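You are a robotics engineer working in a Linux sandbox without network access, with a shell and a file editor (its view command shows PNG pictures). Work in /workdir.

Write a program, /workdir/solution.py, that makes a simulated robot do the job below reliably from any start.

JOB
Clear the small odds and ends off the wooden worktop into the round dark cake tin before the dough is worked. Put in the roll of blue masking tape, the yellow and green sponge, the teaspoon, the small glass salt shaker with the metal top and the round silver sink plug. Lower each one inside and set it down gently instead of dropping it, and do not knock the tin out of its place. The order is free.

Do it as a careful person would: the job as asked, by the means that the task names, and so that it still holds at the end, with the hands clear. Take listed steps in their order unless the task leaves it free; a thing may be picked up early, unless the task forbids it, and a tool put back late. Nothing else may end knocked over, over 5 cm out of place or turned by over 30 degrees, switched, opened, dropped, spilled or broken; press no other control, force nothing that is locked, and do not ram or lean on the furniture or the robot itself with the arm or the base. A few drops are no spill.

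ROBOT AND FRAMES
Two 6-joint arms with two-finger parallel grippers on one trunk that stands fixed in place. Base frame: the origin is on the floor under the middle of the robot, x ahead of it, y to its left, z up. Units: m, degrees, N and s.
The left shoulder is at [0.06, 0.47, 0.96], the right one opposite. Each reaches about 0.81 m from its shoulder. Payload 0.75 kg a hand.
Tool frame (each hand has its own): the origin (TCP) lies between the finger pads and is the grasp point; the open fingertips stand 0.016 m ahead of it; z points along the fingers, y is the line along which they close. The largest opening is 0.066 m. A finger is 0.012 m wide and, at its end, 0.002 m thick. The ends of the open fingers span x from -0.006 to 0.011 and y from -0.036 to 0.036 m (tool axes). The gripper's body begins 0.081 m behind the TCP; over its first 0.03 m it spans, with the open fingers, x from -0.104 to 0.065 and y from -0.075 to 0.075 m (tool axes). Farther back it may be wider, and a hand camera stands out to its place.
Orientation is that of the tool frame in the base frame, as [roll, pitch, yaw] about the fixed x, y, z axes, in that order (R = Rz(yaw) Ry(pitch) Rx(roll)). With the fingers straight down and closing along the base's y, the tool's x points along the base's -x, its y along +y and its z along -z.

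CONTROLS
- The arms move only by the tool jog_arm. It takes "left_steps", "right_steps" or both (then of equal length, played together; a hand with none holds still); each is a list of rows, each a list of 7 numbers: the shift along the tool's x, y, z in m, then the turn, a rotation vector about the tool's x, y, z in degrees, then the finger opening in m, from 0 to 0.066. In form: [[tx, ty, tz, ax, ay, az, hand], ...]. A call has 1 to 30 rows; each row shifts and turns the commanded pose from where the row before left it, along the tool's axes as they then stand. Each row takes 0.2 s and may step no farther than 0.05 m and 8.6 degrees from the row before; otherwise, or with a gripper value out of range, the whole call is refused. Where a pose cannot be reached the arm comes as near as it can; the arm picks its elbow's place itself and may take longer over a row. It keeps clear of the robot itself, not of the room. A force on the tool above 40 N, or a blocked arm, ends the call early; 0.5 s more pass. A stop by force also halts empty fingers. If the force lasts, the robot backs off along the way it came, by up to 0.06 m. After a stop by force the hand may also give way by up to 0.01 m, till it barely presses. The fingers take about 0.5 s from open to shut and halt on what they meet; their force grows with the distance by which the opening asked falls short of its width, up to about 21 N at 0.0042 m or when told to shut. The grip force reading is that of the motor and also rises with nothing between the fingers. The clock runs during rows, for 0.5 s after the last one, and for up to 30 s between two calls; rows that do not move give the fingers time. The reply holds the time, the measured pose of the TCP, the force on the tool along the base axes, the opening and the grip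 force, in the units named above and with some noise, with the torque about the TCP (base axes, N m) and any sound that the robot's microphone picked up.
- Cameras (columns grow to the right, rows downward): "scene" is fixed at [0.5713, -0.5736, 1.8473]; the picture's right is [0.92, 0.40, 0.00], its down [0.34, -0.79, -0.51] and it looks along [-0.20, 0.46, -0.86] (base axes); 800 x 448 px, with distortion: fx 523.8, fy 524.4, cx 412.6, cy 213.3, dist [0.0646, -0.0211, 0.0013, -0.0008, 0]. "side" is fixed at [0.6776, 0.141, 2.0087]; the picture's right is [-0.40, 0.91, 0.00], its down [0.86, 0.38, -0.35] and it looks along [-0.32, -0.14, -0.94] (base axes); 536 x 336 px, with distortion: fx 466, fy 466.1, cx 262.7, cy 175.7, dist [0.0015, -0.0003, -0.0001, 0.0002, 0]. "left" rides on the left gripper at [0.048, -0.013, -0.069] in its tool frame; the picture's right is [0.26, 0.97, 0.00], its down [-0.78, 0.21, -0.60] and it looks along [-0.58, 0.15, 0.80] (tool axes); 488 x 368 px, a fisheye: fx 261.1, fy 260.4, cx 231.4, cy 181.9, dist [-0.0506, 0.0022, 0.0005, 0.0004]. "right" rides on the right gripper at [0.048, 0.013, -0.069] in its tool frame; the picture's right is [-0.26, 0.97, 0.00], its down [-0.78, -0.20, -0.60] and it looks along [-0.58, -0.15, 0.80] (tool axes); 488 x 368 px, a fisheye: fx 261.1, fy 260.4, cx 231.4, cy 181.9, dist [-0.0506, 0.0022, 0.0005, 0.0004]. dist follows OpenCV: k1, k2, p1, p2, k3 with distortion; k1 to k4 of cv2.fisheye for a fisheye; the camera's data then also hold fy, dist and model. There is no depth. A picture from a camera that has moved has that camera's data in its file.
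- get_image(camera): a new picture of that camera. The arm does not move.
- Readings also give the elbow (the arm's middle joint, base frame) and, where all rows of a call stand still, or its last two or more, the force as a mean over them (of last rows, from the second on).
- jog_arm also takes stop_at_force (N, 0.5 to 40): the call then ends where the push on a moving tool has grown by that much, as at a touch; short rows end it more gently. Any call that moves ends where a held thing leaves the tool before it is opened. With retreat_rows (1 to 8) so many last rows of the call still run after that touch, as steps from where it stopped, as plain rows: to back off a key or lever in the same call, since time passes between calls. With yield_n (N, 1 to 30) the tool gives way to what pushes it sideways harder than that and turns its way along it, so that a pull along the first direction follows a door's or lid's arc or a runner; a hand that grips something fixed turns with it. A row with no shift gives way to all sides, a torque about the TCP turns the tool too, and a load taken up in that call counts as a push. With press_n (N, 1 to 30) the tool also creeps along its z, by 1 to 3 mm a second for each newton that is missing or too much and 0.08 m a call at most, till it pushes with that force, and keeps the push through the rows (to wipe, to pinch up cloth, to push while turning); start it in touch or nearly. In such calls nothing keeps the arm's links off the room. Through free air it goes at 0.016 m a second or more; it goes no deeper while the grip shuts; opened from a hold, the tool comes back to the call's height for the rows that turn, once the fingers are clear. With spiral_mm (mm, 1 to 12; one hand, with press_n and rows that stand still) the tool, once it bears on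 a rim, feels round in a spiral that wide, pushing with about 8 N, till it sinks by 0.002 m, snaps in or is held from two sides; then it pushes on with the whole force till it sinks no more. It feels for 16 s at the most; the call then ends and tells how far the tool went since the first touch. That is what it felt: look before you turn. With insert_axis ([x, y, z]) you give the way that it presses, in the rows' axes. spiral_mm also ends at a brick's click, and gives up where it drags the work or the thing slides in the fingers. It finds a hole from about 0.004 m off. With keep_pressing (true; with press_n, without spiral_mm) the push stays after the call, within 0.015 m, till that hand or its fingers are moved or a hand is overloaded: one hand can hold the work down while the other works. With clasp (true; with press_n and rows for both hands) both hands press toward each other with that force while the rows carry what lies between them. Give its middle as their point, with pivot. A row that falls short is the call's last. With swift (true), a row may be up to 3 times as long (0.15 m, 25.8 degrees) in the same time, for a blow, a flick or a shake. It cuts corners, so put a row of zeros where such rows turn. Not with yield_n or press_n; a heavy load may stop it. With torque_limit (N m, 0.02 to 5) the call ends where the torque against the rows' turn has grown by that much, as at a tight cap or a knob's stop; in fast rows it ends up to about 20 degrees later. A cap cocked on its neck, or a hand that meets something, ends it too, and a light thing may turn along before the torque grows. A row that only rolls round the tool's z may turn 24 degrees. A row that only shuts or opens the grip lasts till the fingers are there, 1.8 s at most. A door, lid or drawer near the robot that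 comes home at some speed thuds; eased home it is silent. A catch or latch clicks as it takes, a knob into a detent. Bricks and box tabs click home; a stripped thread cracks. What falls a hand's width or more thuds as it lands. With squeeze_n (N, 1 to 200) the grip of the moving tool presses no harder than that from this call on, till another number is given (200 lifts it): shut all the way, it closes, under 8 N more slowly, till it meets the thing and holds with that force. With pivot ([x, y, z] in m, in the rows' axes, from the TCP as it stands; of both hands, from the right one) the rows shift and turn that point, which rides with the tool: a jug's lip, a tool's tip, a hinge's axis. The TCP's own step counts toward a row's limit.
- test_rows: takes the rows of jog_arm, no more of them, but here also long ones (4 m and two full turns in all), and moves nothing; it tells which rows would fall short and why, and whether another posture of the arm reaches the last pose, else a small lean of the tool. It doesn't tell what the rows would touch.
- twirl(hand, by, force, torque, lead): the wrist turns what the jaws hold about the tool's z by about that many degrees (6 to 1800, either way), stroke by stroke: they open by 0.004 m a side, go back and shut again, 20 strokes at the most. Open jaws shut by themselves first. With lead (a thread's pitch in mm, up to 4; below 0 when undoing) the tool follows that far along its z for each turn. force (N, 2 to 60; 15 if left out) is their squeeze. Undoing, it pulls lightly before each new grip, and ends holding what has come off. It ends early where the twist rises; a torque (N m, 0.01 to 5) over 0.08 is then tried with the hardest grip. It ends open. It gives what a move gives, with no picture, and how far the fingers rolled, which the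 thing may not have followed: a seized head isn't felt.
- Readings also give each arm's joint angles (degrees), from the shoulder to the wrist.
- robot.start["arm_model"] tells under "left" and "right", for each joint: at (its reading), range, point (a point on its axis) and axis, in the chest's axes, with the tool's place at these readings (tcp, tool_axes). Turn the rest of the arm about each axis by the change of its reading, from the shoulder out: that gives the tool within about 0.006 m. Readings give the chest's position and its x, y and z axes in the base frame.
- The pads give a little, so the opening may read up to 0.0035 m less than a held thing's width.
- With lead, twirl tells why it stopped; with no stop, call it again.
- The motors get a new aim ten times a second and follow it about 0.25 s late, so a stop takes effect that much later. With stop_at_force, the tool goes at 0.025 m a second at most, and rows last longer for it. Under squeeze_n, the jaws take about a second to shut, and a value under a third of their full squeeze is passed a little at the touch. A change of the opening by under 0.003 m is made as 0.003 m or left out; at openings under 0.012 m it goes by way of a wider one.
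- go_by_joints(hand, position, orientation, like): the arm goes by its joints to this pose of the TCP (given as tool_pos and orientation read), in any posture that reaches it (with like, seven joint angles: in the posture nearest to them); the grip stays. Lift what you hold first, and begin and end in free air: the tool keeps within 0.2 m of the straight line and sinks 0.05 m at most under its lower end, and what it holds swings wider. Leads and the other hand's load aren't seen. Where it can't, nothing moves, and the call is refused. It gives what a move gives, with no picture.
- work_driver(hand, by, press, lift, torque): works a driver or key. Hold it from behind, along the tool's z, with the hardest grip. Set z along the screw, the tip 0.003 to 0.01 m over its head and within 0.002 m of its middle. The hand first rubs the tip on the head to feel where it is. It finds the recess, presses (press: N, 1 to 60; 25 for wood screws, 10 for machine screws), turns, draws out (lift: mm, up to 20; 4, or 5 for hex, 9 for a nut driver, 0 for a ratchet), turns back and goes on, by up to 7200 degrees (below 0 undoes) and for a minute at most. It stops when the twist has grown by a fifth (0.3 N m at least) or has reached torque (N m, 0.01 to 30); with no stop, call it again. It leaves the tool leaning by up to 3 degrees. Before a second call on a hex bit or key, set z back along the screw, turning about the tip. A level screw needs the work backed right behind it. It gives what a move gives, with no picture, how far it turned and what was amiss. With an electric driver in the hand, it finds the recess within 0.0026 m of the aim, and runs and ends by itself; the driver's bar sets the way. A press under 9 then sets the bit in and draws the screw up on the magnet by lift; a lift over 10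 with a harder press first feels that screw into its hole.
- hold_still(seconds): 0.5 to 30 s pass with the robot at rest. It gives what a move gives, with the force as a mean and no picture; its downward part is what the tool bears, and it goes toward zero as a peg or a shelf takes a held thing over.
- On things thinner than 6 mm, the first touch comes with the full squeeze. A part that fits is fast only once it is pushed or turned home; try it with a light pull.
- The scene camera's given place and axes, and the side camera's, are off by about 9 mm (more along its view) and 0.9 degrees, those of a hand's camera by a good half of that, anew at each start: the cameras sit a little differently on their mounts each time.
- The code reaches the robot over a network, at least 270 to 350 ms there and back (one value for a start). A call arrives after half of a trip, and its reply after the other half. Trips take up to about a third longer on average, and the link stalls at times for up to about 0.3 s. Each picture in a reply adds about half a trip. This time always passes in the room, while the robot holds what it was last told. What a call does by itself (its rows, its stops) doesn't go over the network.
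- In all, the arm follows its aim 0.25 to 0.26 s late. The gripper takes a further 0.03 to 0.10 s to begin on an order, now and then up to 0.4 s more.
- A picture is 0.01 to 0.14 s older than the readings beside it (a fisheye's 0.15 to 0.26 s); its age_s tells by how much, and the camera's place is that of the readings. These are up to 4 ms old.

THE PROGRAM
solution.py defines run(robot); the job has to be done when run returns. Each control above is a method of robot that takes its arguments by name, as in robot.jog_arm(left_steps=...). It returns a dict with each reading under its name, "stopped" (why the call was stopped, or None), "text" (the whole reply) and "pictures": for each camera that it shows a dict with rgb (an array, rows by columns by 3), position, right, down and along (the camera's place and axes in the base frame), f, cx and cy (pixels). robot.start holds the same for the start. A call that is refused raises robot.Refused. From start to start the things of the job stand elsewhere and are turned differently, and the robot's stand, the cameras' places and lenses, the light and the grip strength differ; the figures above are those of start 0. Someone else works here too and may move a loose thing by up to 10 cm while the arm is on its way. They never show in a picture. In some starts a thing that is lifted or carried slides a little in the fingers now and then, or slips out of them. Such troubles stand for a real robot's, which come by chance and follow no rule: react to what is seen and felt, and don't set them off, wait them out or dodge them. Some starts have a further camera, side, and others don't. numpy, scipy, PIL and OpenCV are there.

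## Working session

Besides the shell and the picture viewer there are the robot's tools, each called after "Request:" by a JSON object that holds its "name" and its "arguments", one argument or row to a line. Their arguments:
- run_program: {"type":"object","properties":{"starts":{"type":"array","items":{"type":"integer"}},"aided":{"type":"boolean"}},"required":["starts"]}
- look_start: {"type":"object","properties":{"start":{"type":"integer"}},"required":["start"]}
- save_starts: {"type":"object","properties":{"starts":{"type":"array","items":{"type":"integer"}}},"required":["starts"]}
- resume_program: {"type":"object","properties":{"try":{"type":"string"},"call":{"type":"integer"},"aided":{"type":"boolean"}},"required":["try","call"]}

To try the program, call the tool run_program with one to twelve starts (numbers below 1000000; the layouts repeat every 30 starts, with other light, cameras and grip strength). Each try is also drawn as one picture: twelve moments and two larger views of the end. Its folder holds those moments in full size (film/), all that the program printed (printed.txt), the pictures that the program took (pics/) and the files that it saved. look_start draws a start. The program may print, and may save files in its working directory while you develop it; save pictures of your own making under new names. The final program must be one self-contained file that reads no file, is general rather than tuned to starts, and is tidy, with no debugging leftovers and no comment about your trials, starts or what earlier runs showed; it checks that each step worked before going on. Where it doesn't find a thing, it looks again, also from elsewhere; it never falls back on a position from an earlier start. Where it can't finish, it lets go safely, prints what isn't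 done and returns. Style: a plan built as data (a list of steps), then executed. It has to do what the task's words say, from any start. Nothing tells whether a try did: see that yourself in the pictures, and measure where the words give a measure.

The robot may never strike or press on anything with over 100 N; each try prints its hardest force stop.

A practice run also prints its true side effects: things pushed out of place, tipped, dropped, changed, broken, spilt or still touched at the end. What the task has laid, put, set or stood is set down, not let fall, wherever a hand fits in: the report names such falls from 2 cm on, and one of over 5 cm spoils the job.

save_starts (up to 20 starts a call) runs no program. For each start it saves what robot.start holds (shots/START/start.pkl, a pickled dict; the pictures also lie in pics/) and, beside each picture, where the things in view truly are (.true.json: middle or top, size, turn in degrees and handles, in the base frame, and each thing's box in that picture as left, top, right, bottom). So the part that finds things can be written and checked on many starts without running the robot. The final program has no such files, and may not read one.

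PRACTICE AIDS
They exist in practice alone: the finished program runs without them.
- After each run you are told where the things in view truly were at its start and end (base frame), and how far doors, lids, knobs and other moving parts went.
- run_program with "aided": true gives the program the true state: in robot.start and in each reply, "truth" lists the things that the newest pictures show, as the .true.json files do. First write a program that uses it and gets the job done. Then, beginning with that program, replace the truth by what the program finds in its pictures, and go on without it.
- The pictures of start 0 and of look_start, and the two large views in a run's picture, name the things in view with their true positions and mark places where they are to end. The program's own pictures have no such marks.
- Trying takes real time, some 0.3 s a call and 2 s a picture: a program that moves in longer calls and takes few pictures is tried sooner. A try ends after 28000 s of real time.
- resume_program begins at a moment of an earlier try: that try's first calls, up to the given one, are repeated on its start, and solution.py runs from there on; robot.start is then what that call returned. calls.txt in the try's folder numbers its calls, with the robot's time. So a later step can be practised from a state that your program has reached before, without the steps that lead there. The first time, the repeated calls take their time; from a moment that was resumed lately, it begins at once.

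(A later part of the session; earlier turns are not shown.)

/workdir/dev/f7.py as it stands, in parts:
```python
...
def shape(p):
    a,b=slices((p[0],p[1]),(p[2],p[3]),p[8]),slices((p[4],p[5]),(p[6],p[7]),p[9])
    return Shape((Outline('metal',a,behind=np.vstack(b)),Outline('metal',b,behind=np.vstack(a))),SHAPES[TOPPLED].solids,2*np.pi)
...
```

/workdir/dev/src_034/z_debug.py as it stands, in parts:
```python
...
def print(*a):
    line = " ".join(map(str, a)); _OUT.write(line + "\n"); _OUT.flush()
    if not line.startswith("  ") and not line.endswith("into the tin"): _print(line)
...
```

Request:
{"name": "run_program", "arguments": {
  "starts": [148,149,150,151,152,153,154,155,156,157,158,159]
}}

```text
start 148: the program ran to its end; ended at 482 s after 171 calls; force stops 0; side effects: none; picture: runs/034_start148/film.png
truly, at the start (base frame, m): masking tape middle [0.384, 0.438, 0.912], turned 16.0 degrees; cake tin middle [0.378, 0.05, 0.937], turned -160.0 degrees; sponge middle [0.471, -0.16, 0.916]; teaspoon middle [0.427, 0.298, 0.907], turned 41.0 degrees; salt shaker middle [0.315, 0.267, 0.944], turned -148.0 degrees; plug middle [0.433, -0.267, 0.913], turned 146.0 degrees; salt mill middle [0.45, -0.48, 0.99], turned -90.0 degrees
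truly, at the end (base frame, m): masking tape middle [0.383, 0.071, 0.951], turned -32.0 degrees; cake tin middle [0.378, 0.05, 0.937], turned -159.0 degrees; sponge middle [0.368, 0.082, 0.92]; teaspoon middle [0.387, 0.078, 0.937], turned -179.0 degrees; salt shaker middle [0.357, -0.011, 0.948], turned -173.0 degrees; plug middle [0.429, 0.03, 0.917], turned 159.0 degrees; salt mill middle [0.45, -0.48, 0.99], turned -90.0 degrees; kitchen scale tare button middle [0.309, 0.805, 0.919], slid to -0.0 (shut 0.0, open 0.002)
truly, parts that move: kitchen scale tare button slides from 0 (shut) to 2 (open) mm: -0 at the start, -0 to -0 on the way, -0 at the end; right pantry cupboard door turns from 0 (shut) to 108 (open) degrees: 0 at the start, 0 to 0 on the way, 0 at the end; left pantry cupboard door turns from 0 (shut) to 108 (open) degrees: 0 at the start, 0 to 0 on the way, 0 at the end; top tool unit drawer slides from 0 (shut) to 475 (open) mm: 0 at the start, 0 to 0 on the way, 0 at the end
plug: right hand, into the tin
sponge: right hand, into the tin
teaspoon: left hand, into the tin
salt shaker: left hand, into the tin
masking tape: left hand, into the tin
All five things have been set down in the tin.

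start 149: the program ran to its end; ended at 544 s after 196 calls; force stops 0; side effects: none; picture: runs/034_start149/film.png
truly, at the start (base frame, m): masking tape middle [0.438, 0.499, 0.912], turned 49.0 degrees; cake tin middle [0.373, 0.058, 0.937], turned 77.0 degrees; sponge middle [0.391, -0.34, 0.916]; teaspoon middle [0.471, 0.254, 0.907], turned 161.0 degrees; salt shaker middle [0.376, 0.363, 0.944], turned -79.0 degrees; plug middle [0.346, -0.234, 0.913], turned 58.0 degrees; salt mill middle [0.45, -0.48, 0.99], turned -90.0 degrees
truly, at the end (base frame, m): masking tape middle [0.365, 0.093, 0.955], turned -13.0 degrees; cake tin middle [0.37, 0.057, 0.937], turned 77.0 degrees; sponge middle [0.355, 0.095, 0.92]; teaspoon middle [0.348, 0.081, 0.939], turned 42.0 degrees; salt shaker middle [0.354, -0.003, 0.948], turned -124.0 degrees; plug middle [0.422, 0.044, 0.917], turned 72.0 degrees; salt mill middle [0.45, -0.48, 0.99], turned -90.0 degrees; kitchen scale tare button middle [0.309, 0.805, 0.919], slid to -0.0 (shut 0.0, open 0.002); kitchen scale middle [0.395, 0.86, 0.909], turned -90.0 degrees
truly, parts that move: kitchen scale tare button slides from 0 (shut) to 2 (open) mm: -0 at the start, -0 to -0 on the way, -0 at the end; right pantry cupboard door turns from 0 (shut) to 108 (open) degrees: 0 at the start, 0 to 0 on the way, 0 at the end
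plug: right hand, into the tin
plug: right hand, into the tin
sponge: right hand, into the tin
teaspoon: left hand, into the tin
salt shaker: left hand, into the tin
masking tape: left hand, into the tin
All five things have been set down in the tin.

start 150: the program ran to its end; ended at 732 s after 288 calls; force stops 0; side effects: none; picture: runs/034_start150/film.png
truly, at the start (base frame, m): masking tape middle [0.379, 0.399, 0.912], turned -143.0 degrees; cake tin middle [0.483, 0.01, 0.937], turned -90.0 degrees; sponge middle [0.483, -0.344, 0.916]; teaspoon middle [0.527, 0.19, 0.907], turned 39.0 degrees; salt shaker middle [0.38, 0.205, 0.944], turned -164.0 degrees; plug middle [0.455, -0.182, 0.913], turned -117.0 degrees
truly, at the end (base frame, m): masking tape middle [0.488, 0.053, 0.953], turned 178.0 degrees; cake tin middle [0.475, 0.015, 0.937], turned -87.0 degrees; sponge middle [0.482, 0.049, 0.92]; teaspoon middle [0.493, 0.033, 0.937], turned 141.0 degrees; salt shaker middle [0.423, -0.015, 0.948], turned 170.0 degrees; plug middle [0.515, -0.027, 0.917], turned -116.0 degrees; salt mill middle [0.5, -0.48, 0.99], turned -90.0 degrees; kitchen scale tare button middle [0.359, 0.805, 0.919], slid to -0.0 (shut 0.0, open 0.002)
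truly, parts that move: kitchen scale tare button slides from 0 (shut) to 2 (open) mm: -0 at the start, -0 to -0 on the way, -0 at the end
plug: right hand, to a handier place
plug: left hand, into the tin
sponge: right hand, into the tin
teaspoon: left hand, to a handier place
teaspoon: left hand, into the tin
salt shaker: left hand, into the tin
Setback: the salt shaker is not where it was
salt shaker: left hand, into the tin
Setback: the salt shaker did not come to rest at its place in the tin
salt shaker: left hand, into the tin
masking tape: left hand, into the tin
All five things have been set down in the tin.

start 151: the program ran to its end; ended at 535 s after 205 calls; force stops 0; side effects: none; picture: runs/034_start151/film.png
truly, at the start (base frame, m): masking tape middle [0.445, 0.431, 0.912], turned -25.0 degrees; cake tin middle [0.402, -0.024, 0.937], turned -77.0 degrees; sponge middle [0.43, -0.4, 0.916]; teaspoon middle [0.434, 0.239, 0.907], turned 19.0 degrees; salt shaker middle [0.31, 0.196, 0.944], turned 24.0 degrees; plug middle [0.328, -0.25, 0.913], turned -14.0 degrees
truly, at the end (base frame, m): masking tape middle [0.4, 0.0, 0.952], turned -65.0 degrees; cake tin middle [0.403, -0.024, 0.937], turned -77.0 degrees; sponge middle [0.388, 0.007, 0.92]; teaspoon middle [0.406, 0.007, 0.938], turned -174.0 degrees; salt shaker middle [0.397, -0.087, 0.948], turned 9.0 degrees; plug middle [0.453, -0.048, 0.917], turned 15.0 degrees; salt mill middle [0.45, -0.53, 0.99], turned -90.0 degrees; kitchen scale tare button middle [0.309, 0.755, 0.919], slid to -0.0 (shut 0.0, open 0.002); kitchen scale middle [0.395, 0.81, 0.909], turned -90.0 degrees
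truly, parts that move: kitchen scale tare button slides from 0 (shut) to 2 (open) mm: -0 at the start, -0 to -0 on the way, -0 at the end; right pantry cupboard door turns from 0 (shut) to 108 (open) degrees: 0 at the start, 0 to 0 on the way, 0 at the end
plug: right hand, into the tin
Setback: the load has left the right hand
plug: right hand, into the tin
sponge: right hand, into the tin
teaspoon: left hand, into the tin
salt shaker: left hand, into the tin
masking tape: left hand, into the tin
All five things have been set down in the tin.

start 152: the program ran to its end; ended at 458 s after 168 calls; force stops 0; side effects: none; picture: runs/034_start152/film.png
truly, at the start (base frame, m): masking tape middle [0.307, 0.322, 0.912], turned 73.0 degrees; cake tin middle [0.317, -0.084, 0.937], turned -8.0 degrees; sponge middle [0.389, -0.297, 0.916]; teaspoon middle [0.402, 0.215, 0.907], turned 173.0 degrees; salt shaker middle [0.383, 0.118, 0.944], turned 7.0 degrees; plug middle [0.272, -0.339, 0.913], turned -60.0 degrees
truly, at the end (base frame, m): masking tape middle [0.332, -0.088, 0.949], turned 9.0 degrees; cake tin middle [0.317, -0.084, 0.937], turned -8.0 degrees; sponge middle [0.349, -0.112, 0.92]; teaspoon middle [0.342, -0.091, 0.939], turned -105.0 degrees; salt shaker middle [0.296, -0.023, 0.948], turned 7.0 degrees; plug middle [0.265, -0.091, 0.917], turned -29.0 degrees; salt mill middle [0.4, -0.53, 0.99], turned -90.0 degrees; kitchen scale tare button middle [0.259, 0.755, 0.919], slid to -0.0 (shut 0.0, open 0.002); kitchen scale middle [0.345, 0.81, 0.909], turned -90.0 degrees
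truly, parts that move: kitchen scale tare button slides from 0 (shut) to 2 (open) mm: -0 at the start, -0 to -0 on the way, -0 at the end; top tool unit drawer slides from 0 (shut) to 475 (open) mm: 0 at the start, 0 to 0 on the way, 0 at the end; right pantry cupboard door turns from 0 (shut) to 108 (open) degrees: 0 at the start, 0 to 0 on the way, 0 at the end
plug: right hand, into the tin
sponge: right hand, into the tin
teaspoon: left hand, into the tin
salt shaker: left hand, into the tin
masking tape: left hand, into the tin
All five things have been set down in the tin.

start 153: the program ran to its end; ended at 622 s after 222 calls; force stops 0; side effects: none; picture: runs/034_start153/film.png
truly, at the start (base frame, m): masking tape middle [0.445, 0.349, 0.912], turned -164.0 degrees; cake tin middle [0.413, -0.088, 0.937], turned -92.0 degrees; sponge middle [0.427, -0.355, 0.916]; teaspoon middle [0.447, 0.149, 0.907], turned -122.0 degrees; salt shaker middle [0.302, 0.212, 0.944], turned -122.0 degrees; plug middle [0.322, -0.355, 0.913], turned 146.0 degrees; kitchen scale tare button middle [0.309, 0.755, 0.919], slid to -0.0 (shut 0.0, open 0.002); salt mill middle [0.45, -0.53, 0.99], turned -90.0 degrees; kitchen scale middle [0.395, 0.81, 0.909], turned -90.0 degrees
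truly, at the end (base frame, m): masking tape middle [0.398, -0.116, 0.953], turned 103.0 degrees; cake tin middle [0.413, -0.088, 0.937], turned -92.0 degrees; sponge middle [0.394, -0.122, 0.92]; teaspoon middle [0.393, -0.11, 0.939], turned -45.0 degrees; salt shaker middle [0.407, -0.029, 0.948], turned -137.0 degrees; plug middle [0.465, -0.08, 0.917], turned 177.0 degrees; salt mill middle [0.45, -0.53, 0.99], turned -90.0 degrees; kitchen scale tare button middle [0.309, 0.755, 0.919], slid to -0.0 (shut 0.0, open 0.002); kitchen scale middle [0.395, 0.81, 0.909], turned -90.0 degrees
truly, parts that move: kitchen scale tare button slides from 0 (shut) to 2 (open) mm: -0 at the start, -0 to -0 on the way, -0 at the end; right pantry cupboard door turns from 0 (shut) to 108 (open) degrees: 0 at the start, 0 to 0 on the way, 0 at the end; left pantry cupboard door turns from 0 (shut) to 108 (open) degrees: 0 at the start, 0 to 0 on the way, 0 at the end; top tool unit drawer slides from 0 (shut) to 475 (open) mm: 0 at the start, 0 to 0 on the way, 0 at the end; second tool unit drawer slides from 0 (shut) to 475 (open) mm: 0 at the start, 0 to 0 on the way, 0 at the end
plug: right hand, into the tin
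sponge: right hand, into the tin
teaspoon: left hand, into the tin
salt shaker: left hand, into the tin
masking tape: left hand, to a handier place
Setback: the load has left the left hand
masking tape: left hand, to a handier place
masking tape: right hand, into the tin
All five things have been set down in the tin.

start 154: the program ran to its end; ended at 451 s after 167 calls; force stops 0; side effects: none; picture: runs/034_start154/film.png
truly, at the start (base frame, m): masking tape middle [0.427, 0.397, 0.912], turned -32.0 degrees; cake tin middle [0.436, -0.014, 0.937], turned 104.0 degrees; sponge middle [0.515, -0.328, 0.916]; teaspoon middle [0.557, 0.303, 0.907], turned 71.0 degrees; salt shaker middle [0.464, 0.274, 0.944], turned -29.0 degrees; plug middle [0.368, -0.201, 0.913], turned -93.0 degrees; salt mill middle [0.5, -0.53, 0.99], turned -90.0 degrees
truly, at the end (base frame, m): masking tape middle [0.427, 0.012, 0.952], turned -53.0 degrees; cake tin middle [0.436, -0.014, 0.937], turned 104.0 degrees; sponge middle [0.423, 0.015, 0.92]; teaspoon middle [0.436, 0.015, 0.938], turned 171.0 degrees; salt shaker middle [0.424, -0.078, 0.948], turned -59.0 degrees; plug middle [0.485, -0.026, 0.917], turned -93.0 degrees; salt mill middle [0.5, -0.53, 0.99], turned -90.0 degrees; kitchen scale tare button middle [0.359, 0.755, 0.919], slid to -0.0 (shut 0.0, open 0.002); kitchen scale middle [0.445, 0.81, 0.909], turned -90.0 degrees
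truly, parts that move: kitchen scale tare button slides from 0 (shut) to 2 (open) mm: -0 at the start, -0 to -0 on the way, -0 at the end; top tool unit drawer slides from 0 (shut) to 475 (open) mm: 0 at the start, 0 to 0 on the way, 0 at the end
plug: right hand, into the tin
sponge: right hand, into the tin
teaspoon: left hand, into the tin
salt shaker: left hand, into the tin
masking tape: left hand, into the tin
All five things have been set down in the tin.

start 155: the program ran to its end; ended at 463 s after 181 calls; force stops 0; side effects: none; picture: runs/034_start155/film.png
truly, at the start (base frame, m): masking tape middle [0.494, 0.385, 0.912], turned -173.0 degrees; cake tin middle [0.401, 0.009, 0.937], turned 175.0 degrees; sponge middle [0.498, -0.2, 0.916]; teaspoon middle [0.508, 0.249, 0.907], turned -22.0 degrees; salt shaker middle [0.407, 0.16, 0.944], turned 87.0 degrees; plug middle [0.383, -0.183, 0.913], turned -106.0 degrees; salt mill middle [0.5, -0.48, 0.99], turned -90.0 degrees
truly, at the end (base frame, m): masking tape middle [0.423, 0.033, 0.952], turned 158.0 degrees; cake tin middle [0.401, 0.009, 0.937], turned 175.0 degrees; sponge middle [0.432, 0.03, 0.92]; teaspoon middle [0.418, 0.033, 0.937], turned -34.0 degrees; salt shaker middle [0.38, -0.055, 0.948], turned 102.0 degrees; plug middle [0.349, 0.023, 0.917], turned -75.0 degrees; salt mill middle [0.5, -0.48, 0.99], turned -90.0 degrees; kitchen scale tare button middle [0.359, 0.805, 0.919], slid to -0.0 (shut 0.0, open 0.002)
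truly, parts that move: kitchen scale tare button slides from 0 (shut) to 2 (open) mm: -0 at the start, -0 to -0 on the way, -0 at the end; top tool unit drawer slides from 0 (shut) to 475 (open) mm: 0 at the start, 0 to 0 on the way, 0 at the end
plug: right hand, into the tin
sponge: right hand, into the tin
teaspoon: left hand, into the tin
salt shaker: left hand, into the tin
salt shaker: left hand, into the tin
masking tape: left hand, into the tin
All five things have been set down in the tin.

start 156: the program ran to its end; ended at 523 s after 189 calls; force stops 0; side effects: none; picture: runs/034_start156/film.png
truly, at the start (base frame, m): masking tape middle [0.424, 0.362, 0.912], turned 105.0 degrees; cake tin middle [0.4, -0.052, 0.937], turned -83.0 degrees; sponge middle [0.388, -0.379, 0.916]; teaspoon middle [0.454, 0.15, 0.907], turned -137.0 degrees; salt shaker middle [0.351, 0.11, 0.944], turned -104.0 degrees; plug middle [0.416, -0.233, 0.913], turned 123.0 degrees
truly, at the end (base frame, m): masking tape middle [0.388, -0.062, 0.95], turned 23.0 degrees; cake tin middle [0.4, -0.052, 0.937], turned -83.0 degrees; sponge middle [0.377, -0.085, 0.92]; teaspoon middle [0.379, -0.07, 0.94], turned -35.0 degrees; salt shaker middle [0.461, -0.032, 0.948], turned -150.0 degrees; plug middle [0.393, 0.001, 0.917], turned 137.0 degrees; salt mill middle [0.45, -0.53, 0.99], turned -90.0 degrees; kitchen scale tare button middle [0.309, 0.755, 0.919], slid to -0.0 (shut 0.0, open 0.002); kitchen scale middle [0.395, 0.81, 0.909], turned -90.0 degrees
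truly, parts that move: kitchen scale tare button slides from 0 (shut) to 2 (open) mm: -0 at the start, -0 to -0 on the way, -0 at the end; top tool unit drawer slides from 0 (shut) to 475 (open) mm: 0 at the start, 0 to 0 on the way, 0 at the end
plug: right hand, into the tin
plug: right hand, into the tin
plug: right hand, into the tin
sponge: right hand, into the tin
teaspoon: left hand, into the tin
salt shaker: right hand, into the tin
masking tape: left hand, into the tin
masking tape: left hand, into the tin
All five things have been set down in the tin.

start 157: the program ran to its end; ended at 609 s after 221 calls; force stops 0; side effects: none; picture: runs/034_start157/film.png
truly, at the start (base frame, m): masking tape middle [0.319, 0.438, 0.912], turned 104.0 degrees; cake tin middle [0.383, 0.01, 0.937], turned -90.0 degrees; sponge middle [0.407, -0.242, 0.916]; teaspoon middle [0.39, 0.224, 0.907], turned -64.0 degrees; salt shaker middle [0.243, 0.157, 0.944], turned 133.0 degrees; plug middle [0.287, -0.206, 0.913], turned 118.0 degrees; salt mill middle [0.4, -0.48, 0.99], turned -90.0 degrees
truly, at the end (base frame, m): masking tape middle [0.378, 0.036, 0.951], turned 29.0 degrees; cake tin middle [0.383, 0.01, 0.937], turned -90.0 degrees; sponge middle [0.361, 0.04, 0.92]; teaspoon middle [0.379, 0.041, 0.938], turned -159.0 degrees; salt shaker middle [0.386, -0.049, 0.948], turned 133.0 degrees; plug middle [0.433, -0.001, 0.917], turned 131.0 degrees; salt mill middle [0.4, -0.48, 0.99], turned -90.0 degrees; kitchen scale tare button middle [0.259, 0.805, 0.919], slid to -0.0 (shut 0.0, open 0.002); kitchen scale middle [0.345, 0.86, 0.909], turned -90.0 degrees
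truly, parts that move: kitchen scale tare button slides from 0 (shut) to 2 (open) mm: -0 at the start, -0 to -0 on the way, -0 at the end
plug: right hand, into the tin
plug: right hand, into the tin
plug: right hand, into the tin
Setback: the load has left the right hand
plug: left hand, into the tin
sponge: right hand, into the tin
teaspoon: left hand, into the tin
salt shaker: left hand, into the tin
masking tape: left hand, into the tin
All five things have been set down in the tin.

start 158: the program ran to its end; ended at 483 s after 177 calls; force stops 0; side effects: none; picture: runs/034_start158/film.png
truly, at the start (base frame, m): masking tape middle [0.391, 0.362, 0.912], turned 166.0 degrees; cake tin middle [0.352, -0.11, 0.937], turned -7.0 degrees; sponge middle [0.437, -0.398, 0.916]; teaspoon middle [0.34, 0.173, 0.907], turned 164.0 degrees; salt shaker middle [0.401, 0.075, 0.944], turned -68.0 degrees; plug middle [0.274, -0.446, 0.913], turned 72.0 degrees; kitchen scale tare button middle [0.259, 0.705, 0.919], slid to -0.0 (shut 0.0, open 0.002); kitchen scale middle [0.345, 0.76, 0.909], turned -90.0 degrees; salt mill middle [0.4, -0.58, 0.99], turned -90.0 degrees
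truly, at the end (base frame, m): masking tape middle [0.318, -0.105, 0.953], turned 118.0 degrees; cake tin middle [0.352, -0.11, 0.937], turned -7.0 degrees; sponge middle [0.319, -0.096, 0.92]; teaspoon middle [0.321, -0.114, 0.937], turned 93.0 degrees; salt shaker middle [0.412, -0.092, 0.948], turned -99.0 degrees; plug middle [0.381, -0.155, 0.917], turned 105.0 degrees; salt mill middle [0.4, -0.58, 0.99], turned -90.0 degrees; kitchen scale tare button middle [0.259, 0.705, 0.919], slid to -0.0 (shut 0.0, open 0.002); kitchen scale middle [0.345, 0.76, 0.909], turned -90.0 degrees
truly, parts that move: kitchen scale tare button slides from 0 (shut) to 2 (open) mm: -0 at the start, -0 to -0 on the way, -0 at the end; right pantry cupboard door turns from 0 (shut) to 108 (open) degrees: 0 at the start, 0 to 0 on the way, 0 at the end
plug: right hand, into the tin
sponge: right hand, into the tin
teaspoon: left hand, into the tin
salt shaker: right hand, into the tin
masking tape: left hand, into the tin
All five things have been set down in the tin.

start 159: the program ran to its end; ended at 432 s after 165 calls; force stops 0; side effects: none; picture: runs/034_start159/film.png
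truly, at the start (base frame, m): masking tape middle [0.378, 0.396, 0.912], turned -28.0 degrees; cake tin middle [0.398, 0.006, 0.937], turned -163.0 degrees; sponge middle [0.476, -0.205, 0.916]; teaspoon middle [0.48, 0.209, 0.908], turned -21.0 degrees; salt shaker middle [0.345, 0.202, 0.944], turned -88.0 degrees; plug middle [0.376, -0.276, 0.913], turned 159.0 degrees; salt mill middle [0.45, -0.43, 0.99], turned -90.0 degrees
truly, at the end (base frame, m): masking tape middle [0.396, 0.017, 0.947], turned -76.0 degrees; cake tin middle [0.398, 0.006, 0.937], turned -163.0 degrees; sponge middle [0.397, 0.046, 0.92]; teaspoon middle [0.384, 0.034, 0.94], turned 10.0 degrees; salt shaker middle [0.39, -0.056, 0.948], turned -103.0 degrees; plug middle [0.455, -0.004, 0.917], turned 160.0 degrees; salt mill middle [0.45, -0.43, 0.99], turned -90.0 degrees; kitchen scale tare button middle [0.309, 0.855, 0.919], slid to -0.0 (shut 0.0, open 0.002)
truly, parts that move: kitchen scale tare button slides from 0 (shut) to 2 (open) mm: -0 at the start, -0 to -0 on the way, -0 at the end; right pantry cupboard door turns from 0 (shut) to 108 (open) degrees: 0 at the start, 0 to 0 on the way, 0 at the end
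plug: right hand, into the tin
sponge: right hand, into the tin
teaspoon: left hand, into the tin
salt shaker: left hand, into the tin
masking tape: left hand, into the tin
All five things have been set down in the tin.
```

```bash
cd /workdir; python - <<'EOF'
import cv2,numpy as np
ims=[]
for s in range(148,160):
    im=cv2.imread(f'runs/034_start{s}/film.png'); h=im.shape[0]
    import glob
    f=sorted(glob.glob(f'runs/034_start{s}/film/*'))
    if s==148: print(f)
    im=cv2.imread([x for x in f if x.endswith(('png','jpg'))][11]); im=cv2.resize(im,(533,300))
    cv2.putText(im,str(s),(5,25),0,.8,(0,255,255),2); ims.append(im)
cv2.imwrite('v/ends.png',np.vstack([np.hstack(ims[i:i+3]) for i in range(0,12,3)]))
EOF
```

```text
['runs/034_start148/film/00_0s.png', 'runs/034_start148/film/01_17s.png', 'runs/034_start148/film/02_62s.png', 'runs/034_start148/film/03_117s.png', 'runs/034_start148/film/04_141s.png', 'runs/034_start148/film/05_179s.png', 'runs/034_start148/film/06_215s.png', 'runs/034_start148/film/07_267s.png', 'runs/034_start148/film/08_314s.png', 'runs/034_start148/film/09_372s.png', 'runs/034_start148/film/10_439s.png', 'runs/034_start148/film/11_482s.png']
```

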